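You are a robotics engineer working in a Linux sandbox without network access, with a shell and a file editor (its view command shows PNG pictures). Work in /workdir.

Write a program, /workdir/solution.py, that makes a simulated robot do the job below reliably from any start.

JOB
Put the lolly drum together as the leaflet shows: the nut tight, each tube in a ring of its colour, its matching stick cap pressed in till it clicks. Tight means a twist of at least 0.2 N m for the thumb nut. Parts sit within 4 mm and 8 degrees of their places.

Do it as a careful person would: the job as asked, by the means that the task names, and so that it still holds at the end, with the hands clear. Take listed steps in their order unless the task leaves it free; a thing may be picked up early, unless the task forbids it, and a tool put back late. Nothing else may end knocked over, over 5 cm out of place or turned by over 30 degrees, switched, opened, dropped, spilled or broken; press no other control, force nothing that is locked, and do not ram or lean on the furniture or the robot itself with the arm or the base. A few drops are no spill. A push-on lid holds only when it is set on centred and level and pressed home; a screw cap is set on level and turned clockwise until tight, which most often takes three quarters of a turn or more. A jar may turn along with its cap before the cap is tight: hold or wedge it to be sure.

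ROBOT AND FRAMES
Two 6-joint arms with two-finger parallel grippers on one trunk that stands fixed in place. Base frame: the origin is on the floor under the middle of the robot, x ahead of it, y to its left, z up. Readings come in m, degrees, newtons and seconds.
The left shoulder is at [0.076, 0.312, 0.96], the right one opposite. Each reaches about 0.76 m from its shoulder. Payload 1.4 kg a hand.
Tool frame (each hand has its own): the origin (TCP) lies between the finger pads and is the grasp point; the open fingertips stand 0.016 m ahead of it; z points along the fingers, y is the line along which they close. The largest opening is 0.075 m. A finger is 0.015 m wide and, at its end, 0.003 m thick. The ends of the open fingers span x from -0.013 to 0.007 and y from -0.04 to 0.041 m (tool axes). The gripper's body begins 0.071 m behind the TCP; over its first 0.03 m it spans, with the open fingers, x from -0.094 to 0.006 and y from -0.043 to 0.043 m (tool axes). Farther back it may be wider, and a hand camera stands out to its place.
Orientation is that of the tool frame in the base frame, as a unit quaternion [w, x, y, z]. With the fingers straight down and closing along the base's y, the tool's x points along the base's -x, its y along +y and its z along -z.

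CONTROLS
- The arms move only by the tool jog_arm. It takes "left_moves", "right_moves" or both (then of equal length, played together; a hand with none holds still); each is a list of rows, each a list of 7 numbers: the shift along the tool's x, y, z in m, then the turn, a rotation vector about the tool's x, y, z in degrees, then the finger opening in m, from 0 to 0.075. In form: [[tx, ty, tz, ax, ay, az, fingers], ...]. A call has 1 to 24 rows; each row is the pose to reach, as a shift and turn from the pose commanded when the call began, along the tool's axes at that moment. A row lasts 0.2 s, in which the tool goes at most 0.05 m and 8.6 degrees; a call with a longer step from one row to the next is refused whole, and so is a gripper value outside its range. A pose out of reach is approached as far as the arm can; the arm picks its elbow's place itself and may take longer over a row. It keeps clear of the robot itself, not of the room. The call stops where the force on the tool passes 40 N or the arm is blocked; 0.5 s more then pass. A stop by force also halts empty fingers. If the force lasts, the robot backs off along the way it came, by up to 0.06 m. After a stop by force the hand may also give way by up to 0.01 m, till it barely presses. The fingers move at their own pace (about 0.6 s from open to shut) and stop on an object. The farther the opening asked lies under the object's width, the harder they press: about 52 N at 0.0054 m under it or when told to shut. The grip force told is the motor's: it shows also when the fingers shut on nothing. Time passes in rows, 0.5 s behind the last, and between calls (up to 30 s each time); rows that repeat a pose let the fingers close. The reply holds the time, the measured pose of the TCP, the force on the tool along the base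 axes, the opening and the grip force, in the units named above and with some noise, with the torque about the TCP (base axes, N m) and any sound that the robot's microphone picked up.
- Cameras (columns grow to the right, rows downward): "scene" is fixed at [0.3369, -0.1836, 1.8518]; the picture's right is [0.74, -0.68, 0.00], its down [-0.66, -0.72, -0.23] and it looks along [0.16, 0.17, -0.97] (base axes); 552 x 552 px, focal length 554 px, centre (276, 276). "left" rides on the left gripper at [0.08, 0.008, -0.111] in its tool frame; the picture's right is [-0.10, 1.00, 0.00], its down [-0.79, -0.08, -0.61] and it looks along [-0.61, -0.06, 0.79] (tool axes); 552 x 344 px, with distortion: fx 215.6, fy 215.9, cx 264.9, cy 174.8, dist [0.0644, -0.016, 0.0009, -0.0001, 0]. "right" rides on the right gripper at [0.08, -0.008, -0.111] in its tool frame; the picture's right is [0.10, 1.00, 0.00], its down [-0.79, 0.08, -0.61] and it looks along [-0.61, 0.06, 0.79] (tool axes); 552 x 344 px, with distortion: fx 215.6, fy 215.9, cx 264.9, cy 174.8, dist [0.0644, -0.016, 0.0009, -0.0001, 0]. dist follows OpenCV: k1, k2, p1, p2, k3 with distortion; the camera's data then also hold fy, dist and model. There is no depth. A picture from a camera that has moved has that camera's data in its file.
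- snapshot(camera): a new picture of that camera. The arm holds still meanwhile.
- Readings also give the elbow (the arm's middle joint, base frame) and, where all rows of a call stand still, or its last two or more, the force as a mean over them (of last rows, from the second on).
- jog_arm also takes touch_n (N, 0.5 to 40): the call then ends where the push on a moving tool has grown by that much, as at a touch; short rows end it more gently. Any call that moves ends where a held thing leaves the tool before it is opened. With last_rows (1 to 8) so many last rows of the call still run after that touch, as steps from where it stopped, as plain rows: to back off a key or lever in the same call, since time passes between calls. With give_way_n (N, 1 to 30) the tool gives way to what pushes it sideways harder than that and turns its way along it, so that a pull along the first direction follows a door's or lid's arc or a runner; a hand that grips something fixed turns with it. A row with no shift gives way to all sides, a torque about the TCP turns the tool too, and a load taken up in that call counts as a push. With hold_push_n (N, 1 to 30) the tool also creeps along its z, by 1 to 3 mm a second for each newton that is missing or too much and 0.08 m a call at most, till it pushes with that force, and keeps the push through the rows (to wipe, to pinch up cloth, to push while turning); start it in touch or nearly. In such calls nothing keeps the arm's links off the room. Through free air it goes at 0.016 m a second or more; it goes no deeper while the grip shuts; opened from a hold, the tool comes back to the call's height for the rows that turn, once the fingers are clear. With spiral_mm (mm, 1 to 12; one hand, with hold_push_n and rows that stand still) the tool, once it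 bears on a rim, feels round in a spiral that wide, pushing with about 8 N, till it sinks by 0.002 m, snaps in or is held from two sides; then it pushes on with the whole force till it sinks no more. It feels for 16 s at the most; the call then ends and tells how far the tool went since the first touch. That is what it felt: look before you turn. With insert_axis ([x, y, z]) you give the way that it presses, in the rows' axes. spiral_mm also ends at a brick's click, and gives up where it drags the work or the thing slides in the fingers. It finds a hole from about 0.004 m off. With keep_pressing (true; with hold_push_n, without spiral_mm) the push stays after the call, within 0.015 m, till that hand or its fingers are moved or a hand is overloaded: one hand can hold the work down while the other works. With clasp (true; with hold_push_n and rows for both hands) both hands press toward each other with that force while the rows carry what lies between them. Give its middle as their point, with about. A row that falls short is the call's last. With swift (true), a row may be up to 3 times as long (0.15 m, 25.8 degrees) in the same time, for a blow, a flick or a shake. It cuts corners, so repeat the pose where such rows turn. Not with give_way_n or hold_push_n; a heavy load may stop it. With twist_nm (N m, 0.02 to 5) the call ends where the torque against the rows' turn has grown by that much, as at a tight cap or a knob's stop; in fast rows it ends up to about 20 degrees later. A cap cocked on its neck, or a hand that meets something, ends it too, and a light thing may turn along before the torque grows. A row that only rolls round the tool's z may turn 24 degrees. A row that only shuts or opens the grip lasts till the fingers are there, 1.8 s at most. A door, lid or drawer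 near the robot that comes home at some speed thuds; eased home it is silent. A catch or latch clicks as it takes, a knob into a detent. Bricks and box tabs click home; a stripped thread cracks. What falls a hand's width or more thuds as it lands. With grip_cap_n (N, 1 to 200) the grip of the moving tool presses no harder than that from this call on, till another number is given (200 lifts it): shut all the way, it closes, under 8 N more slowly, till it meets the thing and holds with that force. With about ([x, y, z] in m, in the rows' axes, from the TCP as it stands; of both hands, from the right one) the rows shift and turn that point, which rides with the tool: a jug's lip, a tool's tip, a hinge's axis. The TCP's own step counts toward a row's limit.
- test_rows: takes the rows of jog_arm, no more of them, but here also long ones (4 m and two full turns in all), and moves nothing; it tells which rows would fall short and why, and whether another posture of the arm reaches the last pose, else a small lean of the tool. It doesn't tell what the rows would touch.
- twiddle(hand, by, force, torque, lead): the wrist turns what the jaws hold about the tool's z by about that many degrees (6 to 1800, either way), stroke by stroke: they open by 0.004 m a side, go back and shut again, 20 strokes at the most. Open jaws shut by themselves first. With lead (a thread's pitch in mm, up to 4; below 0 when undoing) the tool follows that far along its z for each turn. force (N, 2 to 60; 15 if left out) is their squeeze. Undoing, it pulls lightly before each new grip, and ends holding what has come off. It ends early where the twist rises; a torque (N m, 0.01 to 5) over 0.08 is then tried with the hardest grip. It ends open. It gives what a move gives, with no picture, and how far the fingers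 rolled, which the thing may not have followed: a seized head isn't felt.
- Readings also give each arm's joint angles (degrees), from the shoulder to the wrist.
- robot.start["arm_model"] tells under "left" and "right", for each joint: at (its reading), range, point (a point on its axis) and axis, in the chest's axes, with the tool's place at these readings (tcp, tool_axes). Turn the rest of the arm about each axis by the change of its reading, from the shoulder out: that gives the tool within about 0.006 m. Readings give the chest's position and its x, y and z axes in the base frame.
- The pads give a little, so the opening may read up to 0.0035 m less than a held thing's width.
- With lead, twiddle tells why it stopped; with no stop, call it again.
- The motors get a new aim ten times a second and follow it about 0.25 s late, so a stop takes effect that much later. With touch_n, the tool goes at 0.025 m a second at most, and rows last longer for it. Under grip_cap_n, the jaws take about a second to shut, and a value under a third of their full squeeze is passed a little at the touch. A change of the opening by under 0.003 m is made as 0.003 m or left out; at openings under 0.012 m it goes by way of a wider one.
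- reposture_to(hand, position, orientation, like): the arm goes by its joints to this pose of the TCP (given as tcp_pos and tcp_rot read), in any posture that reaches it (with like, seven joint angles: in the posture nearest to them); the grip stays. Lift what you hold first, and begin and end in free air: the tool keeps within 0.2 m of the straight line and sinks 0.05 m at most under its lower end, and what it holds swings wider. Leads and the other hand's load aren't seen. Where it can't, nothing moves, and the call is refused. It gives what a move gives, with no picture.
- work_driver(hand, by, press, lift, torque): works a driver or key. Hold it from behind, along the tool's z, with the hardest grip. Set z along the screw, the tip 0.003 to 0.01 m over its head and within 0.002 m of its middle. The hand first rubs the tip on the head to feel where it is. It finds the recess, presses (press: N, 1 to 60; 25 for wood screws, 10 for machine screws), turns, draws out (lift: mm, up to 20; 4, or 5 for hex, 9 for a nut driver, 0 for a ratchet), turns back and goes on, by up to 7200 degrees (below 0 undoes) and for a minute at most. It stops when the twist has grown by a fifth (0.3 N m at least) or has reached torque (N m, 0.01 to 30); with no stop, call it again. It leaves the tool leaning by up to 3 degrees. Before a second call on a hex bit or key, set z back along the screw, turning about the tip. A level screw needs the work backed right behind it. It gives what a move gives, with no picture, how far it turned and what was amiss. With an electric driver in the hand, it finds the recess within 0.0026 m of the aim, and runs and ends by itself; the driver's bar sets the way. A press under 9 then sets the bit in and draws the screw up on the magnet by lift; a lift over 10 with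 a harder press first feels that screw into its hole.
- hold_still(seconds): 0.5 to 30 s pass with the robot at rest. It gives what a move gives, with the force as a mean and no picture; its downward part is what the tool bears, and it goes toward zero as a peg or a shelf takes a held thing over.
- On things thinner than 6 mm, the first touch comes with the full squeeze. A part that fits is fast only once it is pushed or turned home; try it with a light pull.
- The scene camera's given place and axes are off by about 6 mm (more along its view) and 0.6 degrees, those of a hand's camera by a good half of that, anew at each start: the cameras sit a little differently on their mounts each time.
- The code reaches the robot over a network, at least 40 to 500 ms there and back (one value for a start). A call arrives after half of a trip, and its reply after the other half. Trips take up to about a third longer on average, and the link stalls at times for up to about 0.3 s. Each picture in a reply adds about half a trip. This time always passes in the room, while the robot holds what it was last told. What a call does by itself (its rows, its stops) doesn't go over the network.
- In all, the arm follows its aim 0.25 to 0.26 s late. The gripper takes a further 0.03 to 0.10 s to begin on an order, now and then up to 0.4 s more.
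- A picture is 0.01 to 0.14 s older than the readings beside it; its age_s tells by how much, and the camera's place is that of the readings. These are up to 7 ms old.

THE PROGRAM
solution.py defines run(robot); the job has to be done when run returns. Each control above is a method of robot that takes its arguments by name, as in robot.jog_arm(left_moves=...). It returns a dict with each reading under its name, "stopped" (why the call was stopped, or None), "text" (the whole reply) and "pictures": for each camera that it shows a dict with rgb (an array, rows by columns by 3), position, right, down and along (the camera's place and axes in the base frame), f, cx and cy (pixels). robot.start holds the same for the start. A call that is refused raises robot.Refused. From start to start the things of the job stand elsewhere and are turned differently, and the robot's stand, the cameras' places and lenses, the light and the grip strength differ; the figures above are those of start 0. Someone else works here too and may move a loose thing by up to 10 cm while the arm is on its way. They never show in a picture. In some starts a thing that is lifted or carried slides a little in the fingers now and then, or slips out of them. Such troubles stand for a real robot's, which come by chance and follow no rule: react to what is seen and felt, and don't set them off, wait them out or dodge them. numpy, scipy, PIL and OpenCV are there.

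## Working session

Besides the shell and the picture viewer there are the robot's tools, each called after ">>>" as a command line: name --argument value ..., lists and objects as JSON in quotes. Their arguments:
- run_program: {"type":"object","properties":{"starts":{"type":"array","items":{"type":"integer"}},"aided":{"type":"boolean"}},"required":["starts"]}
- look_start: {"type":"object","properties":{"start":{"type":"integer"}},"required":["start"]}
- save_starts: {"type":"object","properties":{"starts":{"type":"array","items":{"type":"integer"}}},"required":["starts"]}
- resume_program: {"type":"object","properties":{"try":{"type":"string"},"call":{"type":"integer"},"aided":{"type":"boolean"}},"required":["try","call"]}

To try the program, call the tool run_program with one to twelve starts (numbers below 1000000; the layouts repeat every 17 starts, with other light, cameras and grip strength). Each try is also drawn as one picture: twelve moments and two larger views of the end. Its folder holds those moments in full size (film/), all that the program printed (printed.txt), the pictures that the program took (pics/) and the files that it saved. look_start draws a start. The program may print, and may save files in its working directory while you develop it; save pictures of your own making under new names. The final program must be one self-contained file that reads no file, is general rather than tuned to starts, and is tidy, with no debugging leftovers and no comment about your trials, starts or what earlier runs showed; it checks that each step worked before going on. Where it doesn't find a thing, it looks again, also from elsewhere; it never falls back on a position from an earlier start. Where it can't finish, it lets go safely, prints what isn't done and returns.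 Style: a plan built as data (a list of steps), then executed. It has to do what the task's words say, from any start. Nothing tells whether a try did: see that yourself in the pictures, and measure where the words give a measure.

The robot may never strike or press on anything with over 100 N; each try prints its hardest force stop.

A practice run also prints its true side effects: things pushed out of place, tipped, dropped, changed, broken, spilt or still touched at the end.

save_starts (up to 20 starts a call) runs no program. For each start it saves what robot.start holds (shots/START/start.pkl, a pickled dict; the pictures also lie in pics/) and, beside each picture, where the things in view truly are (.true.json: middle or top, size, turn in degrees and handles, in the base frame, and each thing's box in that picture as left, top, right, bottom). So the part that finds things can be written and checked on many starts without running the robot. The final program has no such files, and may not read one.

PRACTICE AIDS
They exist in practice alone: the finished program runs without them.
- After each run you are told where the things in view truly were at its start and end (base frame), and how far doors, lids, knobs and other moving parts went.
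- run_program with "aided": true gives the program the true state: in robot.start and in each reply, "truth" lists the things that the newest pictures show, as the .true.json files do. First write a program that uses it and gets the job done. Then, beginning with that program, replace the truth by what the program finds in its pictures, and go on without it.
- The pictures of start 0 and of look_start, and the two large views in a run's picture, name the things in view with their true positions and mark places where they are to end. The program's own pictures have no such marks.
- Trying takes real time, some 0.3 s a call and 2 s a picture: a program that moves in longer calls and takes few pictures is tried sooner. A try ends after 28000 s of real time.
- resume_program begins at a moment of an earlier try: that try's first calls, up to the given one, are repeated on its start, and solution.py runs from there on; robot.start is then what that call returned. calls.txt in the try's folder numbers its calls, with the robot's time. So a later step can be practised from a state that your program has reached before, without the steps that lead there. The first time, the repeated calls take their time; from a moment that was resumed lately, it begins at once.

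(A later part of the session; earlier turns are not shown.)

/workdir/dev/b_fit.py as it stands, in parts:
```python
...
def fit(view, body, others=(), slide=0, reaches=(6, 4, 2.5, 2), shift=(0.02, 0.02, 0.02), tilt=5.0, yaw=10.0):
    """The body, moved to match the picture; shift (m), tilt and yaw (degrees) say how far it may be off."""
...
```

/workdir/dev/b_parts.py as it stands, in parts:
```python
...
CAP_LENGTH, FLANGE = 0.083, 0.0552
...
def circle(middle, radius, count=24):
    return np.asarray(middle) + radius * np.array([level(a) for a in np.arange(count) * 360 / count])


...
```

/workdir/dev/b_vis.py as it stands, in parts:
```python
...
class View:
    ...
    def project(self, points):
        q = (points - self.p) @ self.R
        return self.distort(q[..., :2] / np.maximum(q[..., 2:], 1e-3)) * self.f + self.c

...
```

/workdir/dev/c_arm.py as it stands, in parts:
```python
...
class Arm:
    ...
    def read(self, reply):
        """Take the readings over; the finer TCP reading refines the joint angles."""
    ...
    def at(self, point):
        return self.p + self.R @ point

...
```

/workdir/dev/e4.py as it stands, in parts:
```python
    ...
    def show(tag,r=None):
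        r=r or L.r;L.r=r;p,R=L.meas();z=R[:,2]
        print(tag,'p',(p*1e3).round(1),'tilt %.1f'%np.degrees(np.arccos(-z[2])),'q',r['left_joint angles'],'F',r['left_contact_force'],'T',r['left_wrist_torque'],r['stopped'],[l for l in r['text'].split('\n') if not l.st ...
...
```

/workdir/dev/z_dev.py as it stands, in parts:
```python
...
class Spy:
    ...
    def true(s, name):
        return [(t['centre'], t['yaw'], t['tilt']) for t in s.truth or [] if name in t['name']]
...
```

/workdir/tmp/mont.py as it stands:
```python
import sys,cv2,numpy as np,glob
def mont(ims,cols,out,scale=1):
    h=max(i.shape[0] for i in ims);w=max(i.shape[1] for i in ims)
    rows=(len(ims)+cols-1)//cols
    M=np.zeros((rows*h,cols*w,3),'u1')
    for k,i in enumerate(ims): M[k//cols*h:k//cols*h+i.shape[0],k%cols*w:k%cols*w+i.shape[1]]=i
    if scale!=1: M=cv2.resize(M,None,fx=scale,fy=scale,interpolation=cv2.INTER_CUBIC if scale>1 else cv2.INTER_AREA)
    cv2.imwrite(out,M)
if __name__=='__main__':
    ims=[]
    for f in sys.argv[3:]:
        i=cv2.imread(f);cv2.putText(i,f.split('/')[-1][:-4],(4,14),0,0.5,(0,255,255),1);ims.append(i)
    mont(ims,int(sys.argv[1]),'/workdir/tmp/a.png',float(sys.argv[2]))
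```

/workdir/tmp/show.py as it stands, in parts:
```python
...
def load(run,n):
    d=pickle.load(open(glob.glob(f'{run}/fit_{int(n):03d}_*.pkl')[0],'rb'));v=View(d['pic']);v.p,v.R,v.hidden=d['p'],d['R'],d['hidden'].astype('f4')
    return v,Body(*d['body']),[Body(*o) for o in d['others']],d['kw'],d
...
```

```bash
cd /workdir && sed -n 1,260p dev/d_job.py
```

```text
# ---------------------------------------------------------------- the job

CLEAR = 0.96
HALF_TURN = np.arange(-180, 0, 3.0)
WIDE = dict(slide=60, reaches=(10, 8, 6, 4, 2.5, 2))
UPRIGHT = dict(tilt=0.3, yaw=0.01)
TUBE_SEAT = PLATE_TOP - COLLAR
CAP_SEAT = TUBE_SEAT + TUBE_LENGTH - FLANGE
TIGHT = 0.42

# Where a part is set down anew after it has caught, in units of the step.
DITHER = [np.zeros(3), np.zeros(3)] + [level(135 * k) * (1 + k // 4 * 0.6) for k in range(16)]

# The two kinds of part that stand in racks.
KINDS = {
    'tubes': dict(make=tube, slots=TUBE_SLOTS, sunk=0.033, length=TUBE_LENGTH, grip=TUBE_LENGTH - 0.004, width=0.032, opening=0.052,
                  mark=TUBE_MARK, mark_height=0.1, mark_radius=0.0135, half=(0.0975, 0.065), block=0.041, seat=TUBE_SEAT),
    'caps': dict(make=cap, slots=CAP_SLOTS, sunk=0.045, length=CAP_LENGTH, grip=CAP_LENGTH - 0.007, width=0.011, opening=0.036,
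                 mark=CAP_MARK, mark_height=0.067, mark_radius=0.011, half=(0.08, 0.052), block=0.055, seat=CAP_SEAT)}


class Job:
    """What is known of the things on the table, and the steps of the work."""

    def __init__(self, robot):
        self.robot = robot
        self.left, self.right = Arm(robot, 'left'), Arm(robot, 'right')
        self.things = {}
        self.stock = {}
        self.filled = {'tubes': set(), 'caps': set()}
        self.done = set()

    # Finding things.

    def park(self, arm):
        spot = np.array([0.24, 0.52 * arm.sign, 0.99])
        if flat(arm.p - spot) > 0.03:
            arm.travel(spot, attitude(30 * arm.sign, 0), 0.99)

    def survey(self):
        """With the arms out of the way, find all things in the scene camera's picture."""
        self.park(self.left)
        self.park(self.right)
        view = View(self.robot.snapshot(camera='scene')['pictures']['scene'])
        taken = []

        def find(name, pieces, pattern, height, least, radius, yaws=(0.0,)):
            p, yaw, score = search(view, pattern, height, [(spot, r + radius) for spot, r in taken], yaws)
            note('survey', name, mm(p), yaw, round(score, 2))  #DEV
            if score < least:
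                raise Trouble(f'the {name} cannot be found')
            taken.append((p, radius))
            self.things[name] = Body(pieces, p, rot_z(yaw))
        if 'plate' in self.done:
            find('plate', PLATE, marks(RINGS, RING_MARK), RIM + PLATE_TOP, 0.3, 0.09, self.things['plate'].yaw + 90 + HALF_TURN)
            self.things['plate'].p += RIM * UP
        else:
            find('drum', DRUM, DRUM_MARKS, RIM, 0.6, 0.09)
            if self.left.load is None:
                find('plate', PLATE, marks(RINGS, RING_MARK), PLATE_TOP, 0.4, 0.09, HALF_TURN)
        for name, kind in KINDS.items():
            slots, mark, height = kind['slots'], kind['mark'], kind['mark_height']
            if name not in self.stock:
                find(name, [], marks([(slot, 'painted') for slot in slots], mark), height, 0.2, 0.055, HALF_TURN)
                rack = self.things[name]
                colours = [colour_at(view, rack.at((*slot[:2], height)), kind['mark_radius'])[0] for slot in slots]
                note(name, colours)  #DEV
                if sorted(colours) != sorted(2 * COLOURS):
                    raise Trouble(f'the colours of the {name} cannot be told')
                self.stock[name] = dict(enumerate(colours))
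            elif self.stock[name]:
                spots = [(slots[k], colour) for k, colour in self.stock[name].items()]
                find(name, [], marks(spots, mark), height, 0.2, 0.055, self.things[name].yaw + np.arange(-45, 46, 3.0))
        if 'nut' not in self.done and self.left.load is None:
            find('nut', NUT, NUT_MARKS, NUT_HEIGHT, 0.6, 0.012)

    def rack(self, name, but=None):
        """The parts that stand in a rack, as one body."""
        kind, rack = KINDS[name], self.things[name]
        return Body([piece for k, colour in self.stock[name].items() if k != but
                     for piece in kind['make'](colour, kind['slots'][k], kind['sunk'])], rack.p, rack.R)

    def seated(self, name, ring):
        """A tube or cap as it sits in its ring."""
        spot, colour = RINGS[ring]
        kind = KINDS[name]
        return Body(kind['make'](colour, sunk=COLLAR - SKIN), self.things['plate'].at(spot + kind['seat'] * UP))

    def mounted(self, but=()):
        """The bodies that stand on the plate."""
        parts = [self.seated(name, ring) for name in KINDS for ring in self.filled[name] if (name, ring) not in but]
        return parts + [Body(NUT, self.things['plate'].at(HUB_TOP * UP))] * ('nut' in self.done)

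    def posts(self, but=()):
        """Upright cylinders (x, y, radius, top) round the things on the table."""
        drum = self.things['plate' if 'plate' in self.done else 'drum'].p
        found = [(*drum[:2], DRUM_RADIUS, TABLE + RIM + PLATE_TOP), (*drum[:2], 0.019, TABLE + 0.137)]
        for name, kind in KINDS.items():
            for k, slot in enumerate(kind['slots']):
                spot = self.things[name].at(slot)
                found.append((*spot[:2], 0.04, TABLE + kind['block']))
                if k in self.stock[name] and (name, k) not in but:
                    found.append((*spot[:2], 0.017, TABLE + slot[2] + kind['length']))
            for ring in self.filled[name]:
                spot = self.things['plate'].at(RINGS[ring][0])
                found.append((*spot[:2], 0.017, TABLE + RIM + kind['seat'] + kind['length']))
        return np.array(found)

    def choose(self, arm, spot, opening, tilts, but=(), also=lambda heading, tilt: True):
        """The heading and tilt with which a hand best works at a spot: steep, roomy and within reach."""
        ahead, posts, options = bearing(spot - arm.base), self.posts(but), []
        posts = posts[np.hypot(*(posts[:, :2] - spot[:2]).T) > 0.01]
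        for tilt in tilts:
            for heading in ahead + np.arange(-90, 91, 7.5):
                R = attitude(heading, tilt)
                if arm.reaches(spot, R) and arm.reaches(spot + 0.04 * UP, R) and also(heading, tilt):
                    lack = max(0.015 - clearance(spot, R, opening, posts), 0.0)
                    options.append((tilt + 0.1 * abs(heading - ahead) + 1500 * lack, heading, tilt, lack))
        if not options:
            raise Trouble(f'the {arm.side} arm cannot reach')
        note('choose', arm.side, mm(spot), np.round(min(options), 3), 'ahead', round(ahead))  #DEV
        return min(options)[1:3]

    def sight_load(self, arm, view):
        """Find what the hand holds, which may have slid or turned in the fingers."""
        load, pivot = arm.load, np.zeros(3)
        guesses = [arm.placed(Body(load.pieces, turn @ load.p, turn @ load.R))
                   for turn in (rot([0, np.radians(angle), 0]) for angle in (0, -10, 10))]
        found = locate(view, guesses, least=0.35, slide=10, shift=(0.004,) * 3, tilt=1.5, yaw=0.01)
        note('in hand', mm(arm.local(found.p) - load.p), round(found.tilt, 1))  #DEV
        return found

    def sight_plate(self, arm, slide=20):
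        """Find the plate on the drum, and in the same picture what the hand holds."""
        view, plate = arm.view(), self.things['plate']
        held = [] if arm.load is None else [self.sight_load(arm, view)]
        guesses = [Body(PLATE, plate.p, rot_z(turn) @ plate.R) for turn in (0, -16, 16, -32, -48, -64)]
        plate = locate(view, guesses, held + self.mounted(), 0.58, slide=slide, reaches=(8, 6, 4, 2.5, 2))
        arm.level_by(view, plate, *held)
        self.things['plate'] = plate
        if held:
            arm.hold(held[0])
        return view

    # Handling.

    def grasp(self, arm, body, grip, R, width, others=(), **options):
        """From just above a thing, come down on it by sight and shut the fingers with the TCP at grip."""
        arm.move(body.p + grip + 0.022 * UP, R, pace=0.02)
        view = arm.view()
        body = locate(view, [body], others, 0.35, slide=12, **options)
        if 'tilt' not in options:
            arm.level_by(view, body)
        arm.reach(body.p + grip, R, pace=0.008, across=0.0015, height=0.0015)
        arm.fingers(0.0)
        note('shut', mm(arm.p - body.p - grip), arm.opening, arm.force)  #DEV
        if abs(arm.opening - width) > 0.004:
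            raise Trouble('the fingers did not close on the part')
        arm.hold(body.moved(-arm.R[:, 1] * arm.local(body.p + grip)[1]))

    @staticmethod
    def lift(arm, height):
        if not arm.move(arm.p + height * UP, pace=0.012):
            raise Trouble('the part did not come up with the hand')

    @staticmethod
    def let_go(arm, opening, rise=0.05):
        arm.load = None
        arm.relax()
        arm.fingers(opening)
        arm.move(arm.p + rise * UP, pace=0.02)

    def recover(self):
        """After a mishap: keep what is still held, free the hands otherwise, and look over the table."""
        for arm in (self.left, self.right):
            if arm.load is None or arm.opening < 0.005:
                if arm.grip < 0.01:
                    self.let_go(arm, min(arm.opening + 0.02, WIDEST), 0.03)
        self.survey()

    # The plate.

    def watch_drum(self):
        """Set the right camera beside the drum and find the drum with its yaw."""
        arm, drum = self.right, self.things['drum']
        heading = bearing(drum.p - arm.base) + 30
        spot, arm.grip = drum.p + 0.21 * UP - 0.15 * level(heading), WIDEST
        if flat(arm.p - spot) > 0.04:
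            arm.travel(spot, attitude(heading, 36), CLEAR)
        view = arm.view()
        drum = locate(view, [drum], least=0.35, yaw=0.01, **WIDE)
        arm.level_by(view, drum)
        drum.R = rot_z(label_yaw(view, drum))
        self.things['drum'] = drum
        return drum

    def take_plate(self):
        arm, plate, drum = self.left, self.things['plate'], self.watch_drum()
        grip, turn = (HUB_TOP - 0.004) * UP, wrap(drum.yaw - plate.yaw, 180)
        heading, tilt = self.choose(arm, plate.p + grip, 0.06, range(24, 56, 2),
                                    also=lambda h, t: arm.reaches(drum.p + grip + (STUD_TOP + 0.02) * UP, attitude(h + turn, t)))
        R, arm.grip = attitude(heading, tilt), WIDEST
        arm.travel(plate.p + grip + 0.065 * UP - 0.02 * level(heading), R, CLEAR)
        view = arm.view()
        plate = locate(view, [plate], least=0.6, **WIDE)
        arm.level_by(view, plate)
        arm.grip = 0.06
        self.grasp(arm, plate, grip, R, 0.038)
        arm.carry(3.0)
        self.lift(arm, 0.03)

    def fit_plate(self):
        arm = self.left
        if arm.load is None:
            self.take_plate()
        drum, held = self.watch_drum(), arm.load
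        R = rot_z(wrap(drum.yaw - arm.placed(held).yaw, 180)) @ between(arm.placed(held).R[:, 2], UP) @ arm.R
        arm.travel(drum.at((0, 0, STUD_TOP + 0.025)) - R @ held.p, R, TABLE + STUD_TOP + 0.055)
        seen, slide, catches, nudges = arm.placed(held), 40, 0, 0
        for _ in range(30):
            seen = locate(self.right.view(), [seen], least=0.45, slide=slide, reaches=(8, 6, 4, 2.5, 2))
            off = seen.p - drum.at((0, 0, RIM))
            note('plate off', mm(off), np.degrees(rotvec(rot_z(seen.yaw + wrap(drum.yaw - seen.yaw, 180)) @ seen.R.T)), self.robot.true('plate'), self.robot.true('lolly drum'))  #DEV
            if off[2] < 0.004 and flat(off) < 0.005:
                break
            # The plate hovers over the stud's tip, then over the mouth of its own bore, then over the key.
            hover, below, leeway = next(stage for stage in ((0.048, 0.031, 0.0015), (0.030, 0.015, 0.0008), (0.016, -0.002, 0.003))
                                        if off[2] > stage[1] + 0.003 or stage[1] < 0)
            keyed = below < 0
            miss = (off - (0 if keyed else 0.0012) * DITHER[catches]) * (1, 1, 0) + (off[2] - hover) * UP
            twist = rot_z(seen.yaw + wrap(drum.yaw - seen.yaw, 180) + 3 * keyed * DITHER[catches][0]) @ seen.R.T
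            before, slide = arm.placed(held), 12
            if (flat(miss) > leeway or abs(miss[2]) > 0.004 or np.linalg.norm(rotvec(twist)) > np.radians(2)) and nudges < 3:
                arm.reach(before.p - miss, twist @ arm.R, held.p, pace=0.01, across=0.8 * leeway, height=0.002, tries=2 if keyed else 6)
                nudges += 1
            else:
                passed = arm.lower(before.p[2] - off[2] + below, held.p, beyond=0.006 if keyed else 0.001)
                catches, nudges = 0 if passed else min(catches + 1, len(DITHER) - 1), 0
            if arm.opening < 0.02:
                raise Trouble('the plate has left the hand')
            after = arm.placed(held)
            seen = Body(PLATE, seen.p + after.p - before.p, after.R @ before.R.T @ seen.R)
        else:
            raise Trouble('the plate does not go down over the post')
        self.things['plate'] = Body(PLATE, arm.placed(held).p, rot_z(seen.yaw))
        arm.carry(-3.0)
        self.let_go(arm, 0.06)
        self.done.add('plate')
        self.park(self.right)

    # The nut.

    def take_nut(self):
        arm, nut = self.left, self.things['nut']
        stud = self.things['plate'].at((STUD_TOP - RIM) * UP)
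        heading, tilt = self.choose(arm, nut.p + 0.018 * UP, 0.05, range(16, 56, 2),
                                    also=lambda h, t: arm.reaches(stud + 0.045 * UP, attitude(bearing(stud - arm.base), t)))
        R, grip, arm.grip = attitude(heading, tilt), (tip_depth(tilt) + 0.004) * UP - 0.004 * level(heading), 0.05
        arm.travel(nut.p + grip + 0.065 * UP - 0.02 * level(heading), R, CLEAR)
        nut = locate(arm.view(), [nut], least=0.35, **WIDE, **UPRIGHT)
```

```bash
cd /workdir && sed -n 261,490p dev/d_job.py; cat dev/e11.py; cat tmp/lib.py tmp/show.py tmp/lg.sh
```

```text
        self.grasp(arm, nut, grip, R, 0.029, **UPRIGHT)
        self.lift(arm, 0.02)

    def start_nut(self):
        arm = self.left
        if arm.load is None:
            self.take_nut()
        stud = self.things['plate'].at((STUD_TOP - RIM) * UP)
        R = attitude(bearing(stud - arm.base), arm.slant())
        arm.travel(stud + 0.022 * UP - R @ arm.load.p, R, 0.9)
        catches = nudges = 0
        for look in range(20):
            self.sight_plate(arm, 10 if look else 60)
            stud = self.things['plate'].at((STUD_TOP - RIM) * UP)
            hover = stud + 0.005 * UP + 0.0012 * DITHER[catches]
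            miss = arm.at(arm.load.p) - hover
            note('nut off', mm(miss), self.robot.true('nut'), self.robot.true('plate'))  #DEV
            if (flat(miss) > 0.001 or abs(miss[2]) > 0.003) and nudges < 3:
                arm.reach(hover, R, arm.load.p, pace=0.008, across=0.0007)
                nudges += 1
            elif arm.lower(stud[2] - 0.007, arm.load.p, beyond=0.007):
                break
            else:
                catches, nudges = catches + 1, 0
        else:
            raise Trouble('the nut does not go on the stud')
        self.done.add('nut')
        self.let_go(arm, 0.06, 0.005)

    def berth(self):
        """Where the drum is best worked on: near both arms, and reached without touching a rack."""
        start, best = self.things['plate'].p, (np.inf, None)
        for x in np.arange(0.47, max(start[0], 0.47) + 0.005, 0.005):
            for y in np.arange(-0.06, 0.16, 0.005):
                path = np.linspace(start, (x, y, start[2]), 12)[3:]
                gap = min(np.linalg.norm(np.maximum(np.abs((path - self.things[name].p) @ self.things[name].R)[:, :2] - kind['half'], 0), axis=1).min()
                          for name, kind in KINDS.items()) - DRUM_RADIUS
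                cost = max(flat(path[-1] - arm.base) for arm in (self.left, self.right)) + 6 * max(0.02 - gap, 0.0)
                best = min(best, (cost, path[-1], gap), key=lambda option: option[0])
        note('berth', mm(best[1]), mm(best[2]))  #DEV
        return best[1]

    def pull_drum(self):
        arm, plate = self.left, self.things['plate']
        shift = self.berth() - plate.p
        if flat(shift) < 0.02:
            return
        heading, tilt = self.choose(arm, plate.at(0.03 * UP), 0.06, range(16, 56, 2))
        R, arm.grip = attitude(heading, tilt), 0.06
        if np.linalg.norm(arm.p - plate.p) > 0.08:
            arm.travel(plate.at(0.09 * UP), R, CLEAR)
            self.sight_plate(arm, 60)
            plate = self.things['plate']
        arm.reach(plate.at((PLATE_TOP + tip_depth(tilt) + 0.006) * UP), R, pace=0.01, across=0.002)
        arm.fingers(0.0)
        note('hub', arm.opening)  #DEV
        if abs(arm.opening - 0.038) > 0.004:
            raise Trouble('the fingers did not close on the hub')
        start, goal = arm.p.copy(), arm.p + shift
        for force in (8.0, 12.0, 16.0):
            way = (goal - arm.p) * (1, 1, 0)
            if way @ shift < 0.012 * flat(shift):
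                break
            arm.move(goal, R, pace=0.012, free=False, pull=force * way / flat(way))
            note('pulled', mm(arm.p - goal), arm.force, np.degrees(rotvec(arm.R @ R.T)))  #DEV
        self.things['plate'] = plate.moved((arm.p - start) * (1, 1, 0))
        self.let_go(arm, 0.06, 0.06)

    def sweep(self, spot):
        """The tilt and the headings, clockwise, of a long stroke round a spot."""
        arm, options = self.left, []
        ahead = bearing(spot - arm.base)
        for tilt in range(8, 50, 2):
            ends = []
            for way in (1, -1):
                turn = 0
                while turn < 80 and all(arm.reaches(spot + rise * UP, attitude(ahead + way * (turn + 5), tilt)) for rise in (0, 0.015)):
                    turn += 5
                ends.append(ahead + way * turn)
            options.append((ends[0] - ends[1] - 1.5 * tilt, tilt, *ends))
        note('sweep', np.round(max(options)))  #DEV
        return max(options)[1:]

    def nut_gap(self, slide):
        """How far the nut stands above the hub."""
        view = self.sight_plate(self.left, slide)
        hub = self.things['plate'].at(HUB_TOP * UP)
        nut = locate(view, [Body(NUT, hub + 0.003 * UP)], least=0.25, shift=(0.0005, 0.0005, 0.004), **UPRIGHT)
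        note('nut gap', mm(nut.p - hub), round(self.things['plate'].yaw, 1), self.robot.true('nut'), self.robot.true('lolly drum'))  #DEV
        return nut.p[2] - hub[2]

    def tighten_nut(self):
        arm = self.left
        tilt, first, last = self.sweep(self.things['plate'].at((HUB_TOP + 0.022) * UP))
        arm.grip = 0.05
        arm.travel(self.things['plate'].at((HUB_TOP + 0.055) * UP), attitude(first, tilt), 0.9)
        gap, headings = self.nut_gap(60), np.linspace(first, last, 11)
        knurl = attitude(0, tilt).T @ np.array([0.003, 0, -0.008])
        for stroke in range(30):
            spot = self.things['plate'].at((HUB_TOP + max(gap, 0.0) + tip_depth(tilt) - 0.004) * UP)
            poses = [(spot - attitude(h, tilt) @ knurl, attitude(h, tilt)) for h in headings]
            arm.reach(spot, poses[0][1], knurl, pace=0.015, across=0.002, height=0.0015)
            arm.fingers(0.0)
            o = arm.opening  #DEV
            span = 10 if gap > 0.001 else 2
            for k in range(1, 11, span):
                arm.move(*poses[k + span - 1], via=poses[k:k + span - 1], pace=0.04, free=False)
                note('stroke', stroke, o, mm(arm.at(knurl) - spot), np.degrees(rotvec(arm.R @ poses[k + span - 1][1].T)), arm.force, arm.torque * 100)  #DEV
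                twist = arm.torque[2]
                if twist > TIGHT or arm.opening < 0.02:
                    break
            arm.relax()
            arm.fingers(0.05)
            back = [pose for pose, h in zip(poses, headings) if wrap(h - bearing(-arm.R[:, 0])) > 5][::-1] or poses[:1]
            arm.move(*back[-1], via=back[:-1], pace=0.04)
            gap = self.nut_gap(15)
            if twist > TIGHT and gap < 0.002:
                break
        else:
            raise Trouble('the nut does not get tight')
        arm.move(arm.p + 0.04 * UP)

    # Tubes and caps.

    def fetch(self, arm, name, colour, seat):
        """Take a part of this colour from its rack, held so that it can go to its seat."""
        kind, rack = KINDS[name], self.rack(name)
        slots = [k for k, paint in self.stock[name].items() if paint == colour]
        if not slots:
            raise Trouble(f'none of the {colour} {name} is left')
        slot = min(slots, key=lambda k: flat(rack.at(kind['slots'][k]) - arm.base))
        top, goal = rack.at(kind['slots'][slot]) + kind['grip'] * UP, seat + kind['grip'] * UP
        ahead = bearing(top - arm.base)
        _, tilt = self.choose(arm, goal, kind['opening'], range(14, 56, 2), also=lambda h, t: (
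            arm.reaches(goal + 0.085 * UP, attitude(h, t)) and arm.reaches(top + 0.07 * UP, attitude(ahead, t))))
        heading, _ = self.choose(arm, top, kind['opening'], [tilt], [(name, slot)])
        R, grip, arm.grip = attitude(heading, tilt), kind['grip'] * UP - 0.002 * level(heading), kind['opening']
        arm.travel(top + 0.06 * UP - 0.01 * level(heading), R, CLEAR)
        view = arm.view()
        many = len(self.stock[name]) > 3
        rack = locate(view, [rack], least=0.35, **WIDE, **({} if many else dict(tilt=0.3, yaw=2.0)))
        if many:
            arm.level_by(view, rack)
        self.things[name] = rack
        rest = [self.rack(name, slot)] if len(self.stock[name]) > 1 else []
        part = Body(kind['make'](colour, sunk=kind['sunk']), rack.at(kind['slots'][slot]))
        self.grasp(arm, part, grip, R, kind['width'], rest, shift=(0.004, 0.004, 0.003), **UPRIGHT)
        arm.load.pieces = kind['make'](colour)
        self.lift(arm, kind['sunk'] + 0.015)
        del self.stock[name][slot]

    def bring(self, arm, name):
        """Carry a part to the farthest ring that lacks one; gives the ring."""
        rings = [k for k in (self.filled['tubes'] if name == 'caps' else range(6)) if k not in self.filled[name]
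                 and (arm.load is None or RINGS[k][1] == arm.load.pieces[0][5])]
        if not rings:
            raise Trouble('no ring is ready for it')
        ring = max(rings, key=lambda k: flat(self.things['plate'].at(RINGS[k][0]) - arm.base))
        kind, seat = KINDS[name], self.seated(name, ring).p
        self.park(self.left if arm is self.right else self.right)
        if arm.load is None:
            self.fetch(arm, name, RINGS[ring][1], seat)
        heading, tilt = self.choose(arm, seat + kind['grip'] * UP, kind['opening'], [arm.slant()])
        R = attitude(heading, tilt)
        arm.travel(self.things['plate'].at(RINGS[ring][0] + 0.06 * UP) - 0.035 * level(heading) - R @ arm.load.p, R, CLEAR)
        return ring

    def set_tube(self):
        arm = self.right
        ring = self.bring(arm, 'tubes')
        catches = nudges = 0
        for look in range(12):
            self.sight_plate(arm, 12 if look else 60)
            hole, held = self.things['plate'].at(RINGS[ring][0] + PLATE_TOP * UP), arm.placed(arm.load)
            hover = hole + 0.006 * UP + 0.002 * DITHER[catches]
            miss = held.p - hover
            note('foot off', mm(miss), self.robot.true(RINGS[ring][1] + ' lolly tube'))  #DEV
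            if (flat(miss) > 0.004 or abs(miss[2]) > 0.005) and nudges < 3:
                R = between(held.R[:, 2], UP) @ arm.R
                arm.reach(hover, R, arm.load.p, via=[] if look else [(hole + 0.045 * UP - R @ arm.load.p, R)],
                          pace=0.02, across=0.002, height=0.003)
                nudges += 1
                continue
            arm.settle(hover, arm.load.p, across=0.0015, height=0.004)
            if arm.lower(hole[2] - 0.012, arm.load.p):
                break
            catches, nudges = catches + 1, 0
        else:
            raise Trouble('the tube does not go into its ring')
        arm.move(hole - (COLLAR - 0.001) * UP - arm.R @ arm.load.p, pace=0.015, free=False)
        note('down', mm(arm.at(arm.load.p) - hole), arm.force)  #DEV
        self.let_go(arm, KINDS['tubes']['opening'])
        self.filled['tubes'].add(ring)
        view = self.sight_plate(arm)
        found = locate(view, [self.seated('tubes', ring)], self.mounted([('tubes', ring)]), 0.35, shift=(0.003,) * 3, **UPRIGHT)
        note('tube sits', mm(found.p - self.seated('tubes', ring).p))  #DEV

    def press_cap(self):
        arm = self.left
        ring = self.bring(arm, 'caps')
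        colour, flange = RINGS[ring][1], FLANGE * UP
        for slide, height in ((60, FLANGE + 0.006), (12, 0.018), (12, 0.018), (12, 0.018), (12, None)):
            view = self.sight_plate(arm, slide)
            held = arm.placed(arm.load)
            mouth = locate(view, [self.seated('tubes', ring)], [held] + self.mounted([('tubes', ring)]), 0.3,
                           shift=(0.002, 0.002, 0.0003), **UPRIGHT).at(TUBE_LENGTH * UP)
            off, point = held.at(flange) - mouth, arm.local(held.at(flange))
            note('cap off', mm(off), mm(mouth - self.seated('tubes', ring).at(TUBE_LENGTH * UP)), self.robot.true(colour + ' stick'), self.robot.true(colour + ' lolly tube'))  #DEV
            if height is None or flat(off) < 0.001 and off[2] < 0.022:
                break
            R = between(held.R[:, 2], UP) @ arm.R
            arm.reach(mouth + height * UP, R, point, via=[(mouth + 0.095 * UP - R @ point, R)] * (slide > 12),
                      pace=0.015, across=0.002 if slide > 12 else 0.0007, height=0.002)
        arm.move(arm.p - (off[2] + 0.003) * UP, pace=0.004, free=False)
        note('cap down', mm(arm.at(point) - mouth), arm.force)  #DEV
        arm.load = None
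        for force in (6, 12, 18, 24, 30, 36):
            arm.bear(-force * UP, point=point)
            note('pressed', force, mm(arm.at(point) - mouth), arm.force)  #DEV
            if 'click' in arm.reply['text']:
                break
        self.let_go(arm, KINDS['caps']['opening'], 0.035)
        self.filled['caps'].add(ring)
        view = self.sight_plate(arm)
        found = locate(view, [self.seated('caps', ring)], self.mounted([('caps', ring)]), 0.3, shift=(0.002, 0.002, 0.005), **UPRIGHT)
        note('cap sits', mm(found.p - self.seated('caps', ring).p), self.robot.true(colour + ' stick'))  #DEV
def run(robot):
    robot = Spy(robot); job = Job(robot)
    steps = [Job.survey, Job.fit_plate, Job.start_nut, Job.pull_drum, Job.tighten_nut] + [Job.set_tube] * 6 + [Job.press_cap] * 6
    for k, step in enumerate(steps):
        for attempt in range(3):
            note('=====', k, step.__name__, attempt)
            try:
                if attempt: job.recover()
                step(job); break
            except Trouble as e:
                note('TROUBLE', e); print(k, step.__name__, e)
        else:
            if k < 5: break
        save_state(job, str(k))
    job.park(job.left); job.park(job.right); robot.snapshot(camera='scene')
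import sys,pickle,json,os,time;sys.path[:0]=['/workdir/dev','/workdir/tmp']
from dbg import draw,mont,calib
for f in ('a_geo','b_vis','b_fit','b_parts','c_arm'):
    if os.path.exists(f'/workdir/dev/{f}.py'): exec(compile(open(f'/workdir/dev/{f}.py').read(),f,'exec'))
def shots():
    for s in sorted(map(int,os.listdir('/workdir/shots'))):
        yield s,pickle.load(open(f'/workdir/shots/{s}/start.pkl','rb')),json.load(open(f'/workdir/shots/{s}/pics/000_scene.true.json'))['things']
# python3 tmp/show.py RUNDIR cols scale n1 n2+n3 ...   overlays of logged fits -> tmp/a.png
exec(open('/workdir/tmp/lib.py').read())
import glob
def load(run,n):
    d=pickle.load(open(glob.glob(f'{run}/fit_{int(n):03d}_*.pkl')[0],'rb'));v=View(d['pic']);v.p,v.R,v.hidden=d['p'],d['R'],d['hidden'].astype('f4')
    return v,Body(*d['body']),[Body(*o) for o in d['others']],d['kw'],d
if __name__=='__main__':
    run=sys.argv[1];S=float(sys.argv[3]);ims=[]
    for g in sys.argv[4:]:
        bs=[]
        for n in g.split('+'):
            v,b,o,kw,d=load(run,n);bs.append(fit(v,b,o,**kw))
        im=draw(v,bs,2,label=g)
        cs,_=cv2.findContours(cv2.resize(v.hidden.astype('u1'),None,fx=2,fy=2),cv2.RETR_LIST,cv2.CHAIN_APPROX_NONE);cv2.drawContours(im,cs,-1,(0,200,200),1)
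        ims.append(im[:520] if im.shape[0]<700 else im)
    mont(ims,int(sys.argv[2]),'/workdir/tmp/a.png',S/2)
#!/bin/bash
# tmp/lg.sh RUN from to [pattern to drop]
cut -c1-${W:-200} /workdir/runs/$1/log.txt | awk -F'[][ ]' -v a=$2 -v b=$3 '$2>=a && $2<=b' | grep -v "STATE\|EXTRA" | grep -v "${4:-zzzz}" | sed 's/  */ /g'
```

View /workdir/start0/pics/000_scene.png

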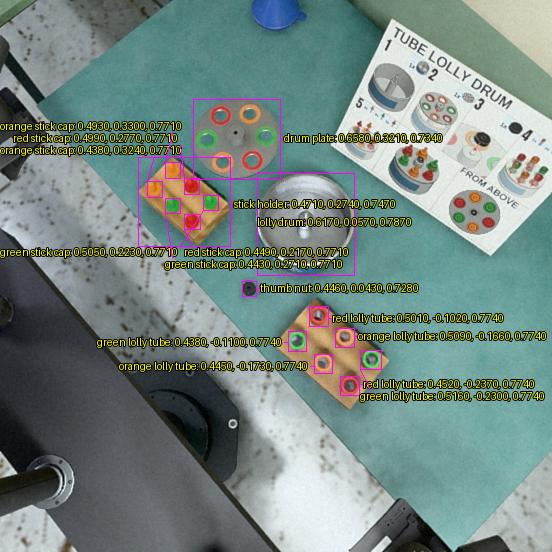

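```bash
cd /workdir && W=200 tmp/lg.sh 016_start9 330 360; cat dev/dbg.py
```

```text
[330 616s] fit 102 steel 15 seen 288 sup 0.83 moved [-0.6 0.7 0.6] turn [ 0.1 -0.1 0. ]
[330 616s] fit 103 orange 3 seen 62 sup 0.60 moved [-0.2 -1.3 1.3] turn [ 0. -0. -0.]
[330 616s] tube sits [-0.2 -1.3 1.3]
[330 616s] ===== 11 press_cap 0
[332 623s] choose left [555.9 -5.8 862.6] [ 36. -31.7 36. 0. ] ahead -32
[332 623s] choose left [440. 271.5 806. ] [44.8 -4.3 36. 0. ] ahead -4
[334 627s] fit 104 orange 12 seen 306 sup 0.82 moved [-0.1 7.2 14.4] turn [ 2.3 -2.4 -4.2]
[336 629s] fit 105 green 2 seen 83 sup 0.99 moved [-0.9 0.4 0.8] turn [-0. -0. 0.]
[339 634s] shut [-0. -0. 0.3] 0.0112 [-3.1 1.2 0.8]
[340 637s] choose left [555.9 -5.8 862.6] [ 35.6 -31.7 35.6 0. ] ahead -32
[342 641s] fit 106 green 4 seen 27 sup 0.54 moved [ 2.1 -0.3 -1.2] turn [ 0.1 0.1 -0. ]
[342 641s] in hand [-0.9 0.9 2.1] 0.9
[342 641s] fit 107 steel 15 seen 123 sup 0.53 moved [-3.6 -9.8 9.6] turn [-0.3 0.6 -0.3]
[342 641s] fit 108 steel 15 seen 122 sup 0.53 moved [-3.6 -9.8 9.6] turn [-0.3 0.6 -0.3]
[342 641s] fit 109 steel 15 seen 101 sup 0.44 moved [-1.6 -8.7 9. ] turn [-1.3 1.9 13.5]
[342 641s] fit 110 steel 15 seen 77 sup 0.30 moved [ 5. -16.2 6.9] turn [ 1. 3.7 -11.1]
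[342 641s] fit 111 steel 15 seen 78 sup 0.27 moved [-4.7 -8.3 9.9] turn [-1. 0.2 -1.4]
[342 641s] fit 112 steel 15 seen 71 sup 0.26 moved [-3.3 -5.7 10.9] turn [-1.9 1.8 5.4]
[342 641s] fit 113 steel 15 seen 64 sup 0.27 moved [-3.4 -6. 10.9] turn [-1.8 1.8 6.5]
[342 641s] TROUBLE a thing is not where it was expected
[342 641s] ===== 11 press_cap 1
[344 647s] survey plate [500. 12. 720.] -77.41514251778062 0.7
[344 647s] survey caps [468. 270. 720.] -94.16029094672444 0.71
[344 647s] choose left [563. -7.8 857.7] [ 35.6 -31.5 35.6 0. ] ahead -31
[346 653s] fit 114 green 4 seen 28 sup 0.56 moved [ 2.1 -0.2 -1.3] turn [ 0.2 0.2 -0. ]
[346 653s] in hand [-0.8 0.9 2.2] 0.2
[346 653s] fit 115 steel 15 seen 114 sup 0.54 moved [-9.7 -4. 14.7] turn [-0.1 0.7 -3.2]
[346 653s] fit 116 steel 15 seen 114 sup 0.54 moved [-9.7 -4. 14.7] turn [-0.1 0.7 -3.2]
[346 653s] fit 117 steel 15 seen 55 sup 0.27 moved [ 7.6 -4.2 1. ] turn [-5.2 3. 2.1]
[346 653s] fit 118 steel 15 seen 44 sup 0.25 moved [-25.4 -32. -4.7] turn [ 4.3 -7. 3.6]
[346 653s] fit 119 steel 15 seen 72 sup 0.28 moved [-11.1 -2.5 14.9] turn [-0.8 0. -4.1]
[346 653s] fit 120 steel 15 seen 51 sup 0.23 moved [-15. -9.1 14.1] turn [ 2.9 -3. -1.4]
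[346 653s] fit 121 steel 15 seen 55 sup 0.22 moved [-15.7 -8.3 14.9] turn [ 2.8 -3.1 0.2]
[346 653s] TROUBLE a thing is not where it was expected
[346 653s] ===== 11 press_cap 2
[348 660s] survey plate [502. 12. 720.] -77.41514251778062 0.71
[348 660s] survey caps [468. 270. 720.] -94.16029094672444 0.71
[348 660s] choose left [565. -7.8 857.7] [ 35.6 -31.4 35.6 0. ] ahead -31
[350 666s] fit 122 green 4 seen 29 sup 0.58 moved [ 2.2 -0.4 -1.1] turn [ 0.1 0.1 -0. ]
[350 666s] in hand [-1. 0.8 2.2] 0.7
[350 666s] fit 123 steel 15 seen 104 sup 0.52 moved [-11.7 -3.9 14.9] turn [-0.3 0.4 -3.1]
[350 666s] fit 124 steel 15 seen 104 sup 0.52 moved [-11.7 -3.9 14.8] turn [-0.4 0.4 -3.2]
[350 666s] fit 125 steel 15 seen 49 sup 0.25 moved [ 8.8 2.9 -3.1] turn [-11.2 2.4 -5.6]
[350 666s] fit 126 steel 15 seen 59 sup 0.20 moved [-17.1 -18.6 22.1] turn [-1.4 5.8 -5.2]
[350 666s] fit 127 steel 15 seen 67 sup 0.26 moved [ -1.1 -14.3 10.2] turn [ 2.6 4. -3. ]
[350 666s] fit 128 steel 15 seen 51 sup 0.09 moved [43.5 17.6 45.5] turn [ 0.3 7.9 -5.2]
[350 666s] fit 129 steel 15 seen 58 sup 0.22 moved [-20.4 -7.3 17.4] turn [ 3.3 -4.1 9.9]
[350 666s] TROUBLE a thing is not where it was expected
[350 666s] ===== 12 press_cap 0
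[350 666s] choose left [565. -7.8 857.7] [ 35.6 -31.4 35.6 0. ] ahead -31
[352 668s] fit 130 green 4 seen 27 sup 0.55 moved [ 2.2 -0.6 -1.3] turn [ 0.1 0.2 -0. ]
[352 668s] in hand [-1. 0.6 2.3] 0.1
[352 668s] fit 131 steel 15 seen 110 sup 0.51 moved [-11.6 -3.9 15.2] turn [-0.1 0.6 -3.1]
[352 668s] fit 132 steel 15 seen 111 sup 0.52 moved [-11.6 -3.9 15.2] turn [-0.2 0.6 -3.1]
[352 668s] fit 133 steel 15 seen 55 sup 0.26 moved [11.5 0.1 -2.9] turn [-9.3 3.8 -4.4]
[352 668s] fit 134 steel 15 seen 47 sup 0.26 moved [-27. -32.8 -4.3] turn [ 4. -7.9 3. ]
[352 668s] fit 135 steel 15 seen 66 sup 0.27 moved [-11.7 -1.3 15.1] turn [-1.9 0.7 -5.6]
[352 668s] fit 136 steel 15 seen 57 sup 0.21 moved [-17.9 -7.6 16.2] turn [ 2.9 -2.9 -1.2]
[352 668s] fit 137 steel 15 seen 55 sup 0.19 moved [-17.9 -7.5 16.2] turn [ 2.8 -2.8 0.1]
[352 668s] TROUBLE a thing is not where it was expected
[352 668s] ===== 12 press_cap 1
[354 675s] survey plate [500. 12. 720.] -77.41514251778062 0.7
[354 675s] survey caps [468. 270. 720.] -94.16029094672444 0.71
[354 675s] choose left [563. -7.8 857.7] [ 35.6 -31.5 35.6 0. ] ahead -31
[356 681s] fit 138 green 4 seen 28 sup 0.56 moved [ 2.4 -0.1 -1.4] turn [ 0.1 0.2 -0. ]
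[356 681s] in hand [-0.9 1.2 2.4] 0.4
[356 681s] fit 139 steel 15 seen 111 sup 0.54 moved [-9.4 -3.9 14.7] turn [-0.2 0.5 -3.1]
[356 681s] fit 140 steel 15 seen 111 sup 0.54 moved [-9.4 -3.9 14.7] turn [-0.2 0.5 -3.1]
[356 681s] fit 141 steel 15 seen 49 sup 0.23 moved [13.9 -0. -3.7] turn [-9.3 3.8 -4.4]
[356 681s] fit 142 steel 15 seen 51 sup 0.31 moved [-17.5 -43.9 -19.1] turn [ 2.7 -8.9 0.7]
[356 681s] fit 143 steel 15 seen 77 sup 0.30 moved [ 0.8 -13.5 10.4] turn [ 2.3 4. -3.5]
[356 681s] fit 144 steel 15 seen 56 sup 0.10 moved [41. 19.8 49.9] turn [ 3. 9.3 -7. ]
[356 681s] fit 145 steel 15 seen 25 sup 0.11 moved [-27.3 -30.6 0.3] turn [ 0.6 -7.3 -0. ]
[356 681s] TROUBLE a thing is not where it was expected
[356 681s] ===== 12 press_cap 2
[358 687s] survey plate [502. 12. 720.] -77.41514251778062 0.7
[358 687s] survey caps [468. 270. 720.] -94.16029094672444 0.71
[358 687s] choose left [565. -7.8 857.7] [ 35.6 -31.4 35.6 0. ] ahead -31
[360 693s] fit 146 green 4 seen 28 sup 0.56 moved [ 2. -0.7 -1.9] turn [ 0.1 0.1 -0. ]
[360 693s] in hand [-0.5 0.5 2.8] 0.1
[360 693s] fit 147 steel 15 seen 111 sup 0.52 moved [-11.7 -4.1 14.8] turn [-0.2 0.6 -3.2]
[360 693s] fit 148 steel 15 seen 112 sup 0.53 moved [-11.7 -4.1 14.7] turn [-0.2 0.5 -3.2]
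[360 693s] fit 149 steel 15 seen 50 sup 0.24 moved [10.7 0.2 -2. ] turn [-9.1 4.2 -4.5]
[360 693s] fit 150 steel 15 seen 40 sup 0.24 moved [-27.1 -32.6 -4.8] turn [ 4.1 -7.3 2.9]
[360 693s] fit 151 steel 15 seen 71 sup 0.26 moved [ -0.8 -14.6 10. ] turn [ 2.5 4.2 -3.1]
[360 693s] fit 152 steel 15 seen 50 sup 0.09 moved [39. 15.5 44.9] turn [ 2.2 6.7 -4.9]
[360 693s] fit 153 steel 15 seen 69 sup 0.29 moved [ -0.5 -14.9 9.9] turn [ 3.3 3.8 17.3]
[360 693s] TROUBLE a thing is not where it was expected
[360 693s] ===== 13 press_cap 0
[360 693s] choose left [565. -7.8 857.7] [ 35.6 -31.4 35.6 0. ] ahead -31
import sys;sys.path[:0]=['/workdir/dev','/workdir/tmp']
import numpy as np,cv2,pickle
from mont import mont
np.set_printoptions(precision=4,suppress=True,linewidth=200)
def draw(view,bodies,S=2,crop=None,label=''):
    im=cv2.resize(np.clip(view.rgb*255,0,255).astype('u1')[:,:,::-1].copy(),None,fx=S,fy=S,interpolation=cv2.INTER_CUBIC)
    allp=[]
    for b in bodies:
        if hasattr(b,'dbg'):
            pts,n,i,o,t,w,m=b.dbg
        else:
            pts,n,i,o=b.outline(view);w=np.zeros(len(pts));m=w
        px=view.project(b.at(pts));allp.append(px)
        for p,ww,mm in zip(px,w,m):
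            c=(255,255,255) if ww>0.3 and abs(mm)<1 else ((255,0,255) if ww>0.3 else (255,0,0))
            x,y=np.round((p+0.5)*S-0.5).astype(int)
            cv2.rectangle(im,(x,y),(x+(S>1),y+(S>1)),c,-1)
    if crop:
        a=np.concatenate(allp);c=((a.min(0)+a.max(0))/2*S).astype(int) if len(a) else np.array([100,100])
        w,h=crop
        im=cv2.copyMakeBorder(im,h,h,w,w,0)[c[1]+h//2:c[1]+h//2+h,c[0]+w//2:c[0]+w//2+w].copy()
    cv2.putText(im,label,(4,14),0,0.5,(0,255,255),1)
    return im
def calib(make,dims,free,items,fit,rounds=((8,6,4),(6,4),(4,2.5),(2.5,2),(2,2)),prior=0.01,**kw):
    """items: list of (view,body[,others]); joint fit of dims + poses"""
    from scipy.spatial.transform import Rotation
    for reaches in rounds:
        A=np.eye(len(free))/prior**2;g=np.zeros(len(free))
        for it in items:
            v,b=it[:2];o=it[2] if len(it)>2 else ()
            b.pieces=make(**dims);fit(v,b,o,reaches=reaches,**kw)
            if b.seen<8: continue
            pts,n,i,o_,t,w,m=b.dbg;own=b.owner
            P=np.array([p[:5] for p in b.pieces])[own]
            u=(pts[:,:2]-P[:,:2])/P[:,2:3];fr=(pts[:,2]-P[:,3])/(P[:,4]-P[:,3])
            def across(d,dp=np.zeros(6)):
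                Q=np.array([p[:5] for p in make(**d)])[own]
                X=np.c_[Q[:,:2]+u*Q[:,2:3],Q[:,3]+fr*(Q[:,4]-Q[:,3])]
                return np.sum(v.project(b.p+dp[:3]+X@(Rotation.from_rotvec(dp[3:]).as_matrix()@b.R).T)*n,1)
            a0=across(dims);m=t-a0
            Jd=np.stack([(across({**dims,k:dims[k]+1e-5})-a0)/1e-5 for k in free],1)
            Jp=np.stack([(across(dims,e)-a0)/1e-5 for e in 1e-5*np.eye(6)],1)
            w=w/(1+(m/(reaches[-1]/1.5))**2)**2
            sh=kw.get('shift',(.02,)*3);ti=kw.get('tilt',5)
            Hp=Jp.T@(Jp*w[:,None])+np.diag(1/np.array([*sh,*np.radians([ti,ti,10])])**2);X=Jd.T@(Jp*w[:,None])
            A+=Jd.T@(Jd*w[:,None])-X@np.linalg.solve(Hp,X.T);g+=Jd.T@(w*m)-X@np.linalg.solve(Hp,Jp.T@(w*m))
        st=np.linalg.solve(A,g)
        for k,s in zip(free,st): dims[k]+=s
    print({k:round(dims[k]*1e3,2) for k in dims},'sd',(np.sqrt(np.diag(np.linalg.inv(A)))*1e3).round(2))
    return dims
```

```bash
cd /workdir && python3 tmp/show.py runs/016_start9 1 2 106+107 102+103 && echo ok
```

```text
ok
```

View /workdir/tmp/a.png

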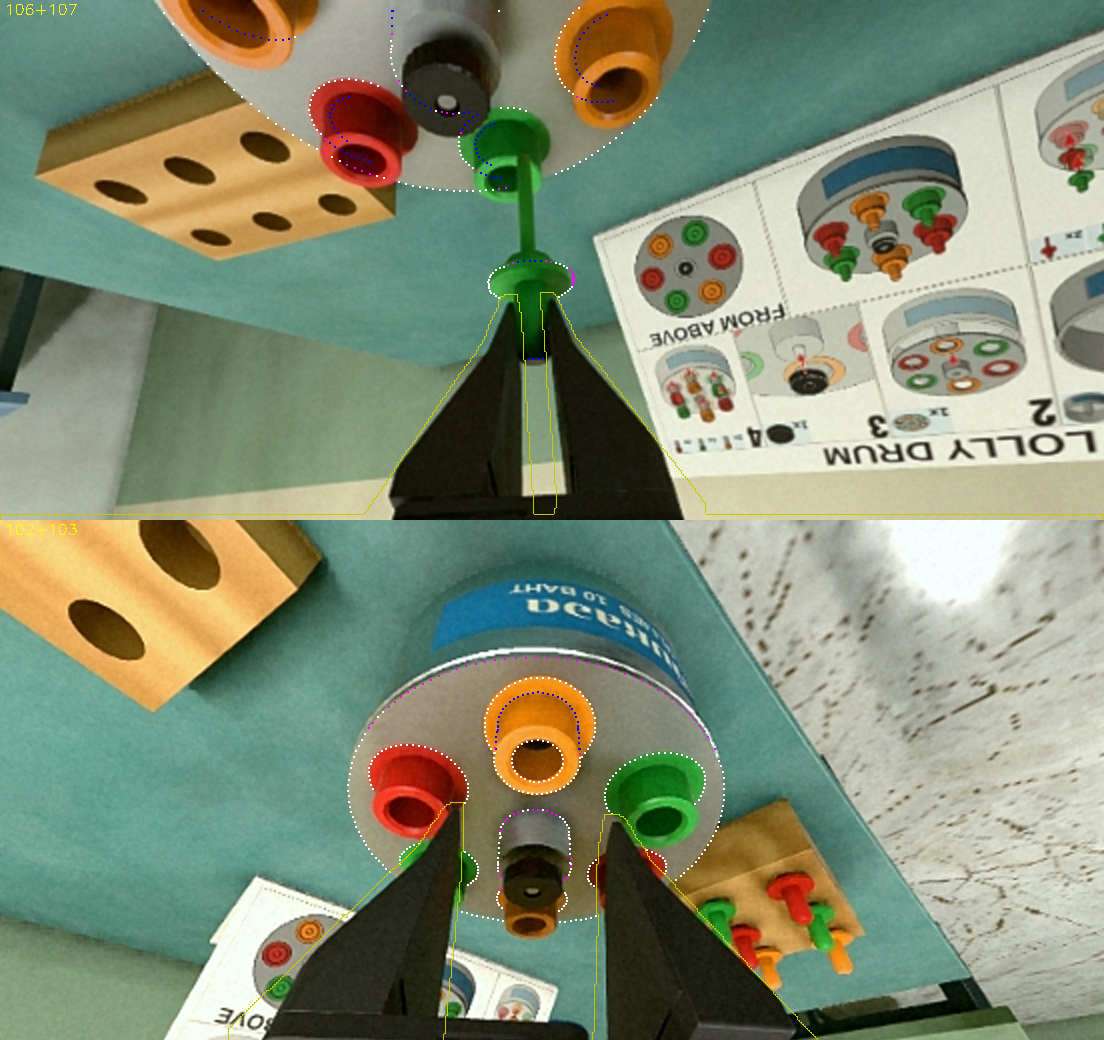

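```bash
cd /workdir && cat > tmp/c1.py <<'E'
exec(open('/workdir/tmp/show.py').read().split("if __name__")[0])
v,b,o,kw,d=load('runs/016_start9',106)
out=fit(v,b,o,**kw)
px=v.project(out.at([(0,0,0),(0,0,FLANGE),(0,0,CAP_LENGTH)]));print(px, np.linalg.norm(out.p-v.p))
im=cv2.resize(np.clip(v.rgb*255,0,255).astype('u1')[60:200,225:305,::-1].copy(),None,fx=7,fy=7,interpolation=cv2.INTER_CUBIC)
im2=im.copy()
for z,r in ((0,.0025),(0.047,.0025),(0.047,.0095),(FLANGE,.0155),(FLANGE+.0017,.0155),(CAP_LENGTH,.0063)):
    for p in v.project(out.at(circle((0,0,z),r,40))):
        x,y=((p-(225,60)+.5)*7).astype(int);cv2.circle(im2,(x,y),1,(255,255,255),-1)
cv2.imwrite('tmp/a.png',np.hstack([im,im2]))
E
python3 tmp/c1.py; python3 -c "
import json
for t in json.load(open('/workdir/shots/0/pics/000_scene.true.json'))['things']: print({k:t[k] for k in t if k!='box'})" | cut -c1-260 | head -8
```

```text
[[260.7573  76.2606]
 [264.8236 139.9081]
 [267.1694 176.4782]] 0.19012305710933838
{'name': 'lolly drum', 'centre': [0.617, 0.057, 0.787], 'size': [0.19, 0.19, 0.134], 'yaw': -85.0, 'tilt': 0, 'foot_top_z': [0.72, 0.854]}
{'name': 'drum plate', 'centre': [0.658, 0.321, 0.734], 'size': [0.194, 0.194, 0.028], 'yaw': -99.0, 'tilt': 0, 'foot_top_z': [0.72, 0.748]}
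{'name': 'red lolly tube', 'centre': [0.501, -0.102, 0.774], 'size': [0.034, 0.032, 0.092], 'yaw': -83.0, 'tilt': 0, 'foot_top_z': [0.728, 0.82]}
{'name': 'green lolly tube', 'centre': [0.438, -0.11, 0.774], 'size': [0.034, 0.032, 0.092], 'yaw': -83.0, 'tilt': 0, 'foot_top_z': [0.728, 0.82]}
{'name': 'orange lolly tube', 'centre': [0.509, -0.166, 0.774], 'size': [0.034, 0.032, 0.092], 'yaw': -83.0, 'tilt': 0, 'foot_top_z': [0.728, 0.82]}
{'name': 'red lolly tube', 'centre': [0.452, -0.237, 0.774], 'size': [0.034, 0.032, 0.092], 'yaw': -83.0, 'tilt': 0, 'foot_top_z': [0.728, 0.82]}
{'name': 'green lolly tube', 'centre': [0.516, -0.23, 0.774], 'size': [0.034, 0.032, 0.092], 'yaw': -83.0, 'tilt': 0, 'foot_top_z': [0.728, 0.82]}
{'name': 'orange lolly tube', 'centre': [0.445, -0.173, 0.774], 'size': [0.034, 0.032, 0.092], 'yaw': -83.0, 'tilt': 0, 'foot_top_z': [0.728, 0.82]}
```

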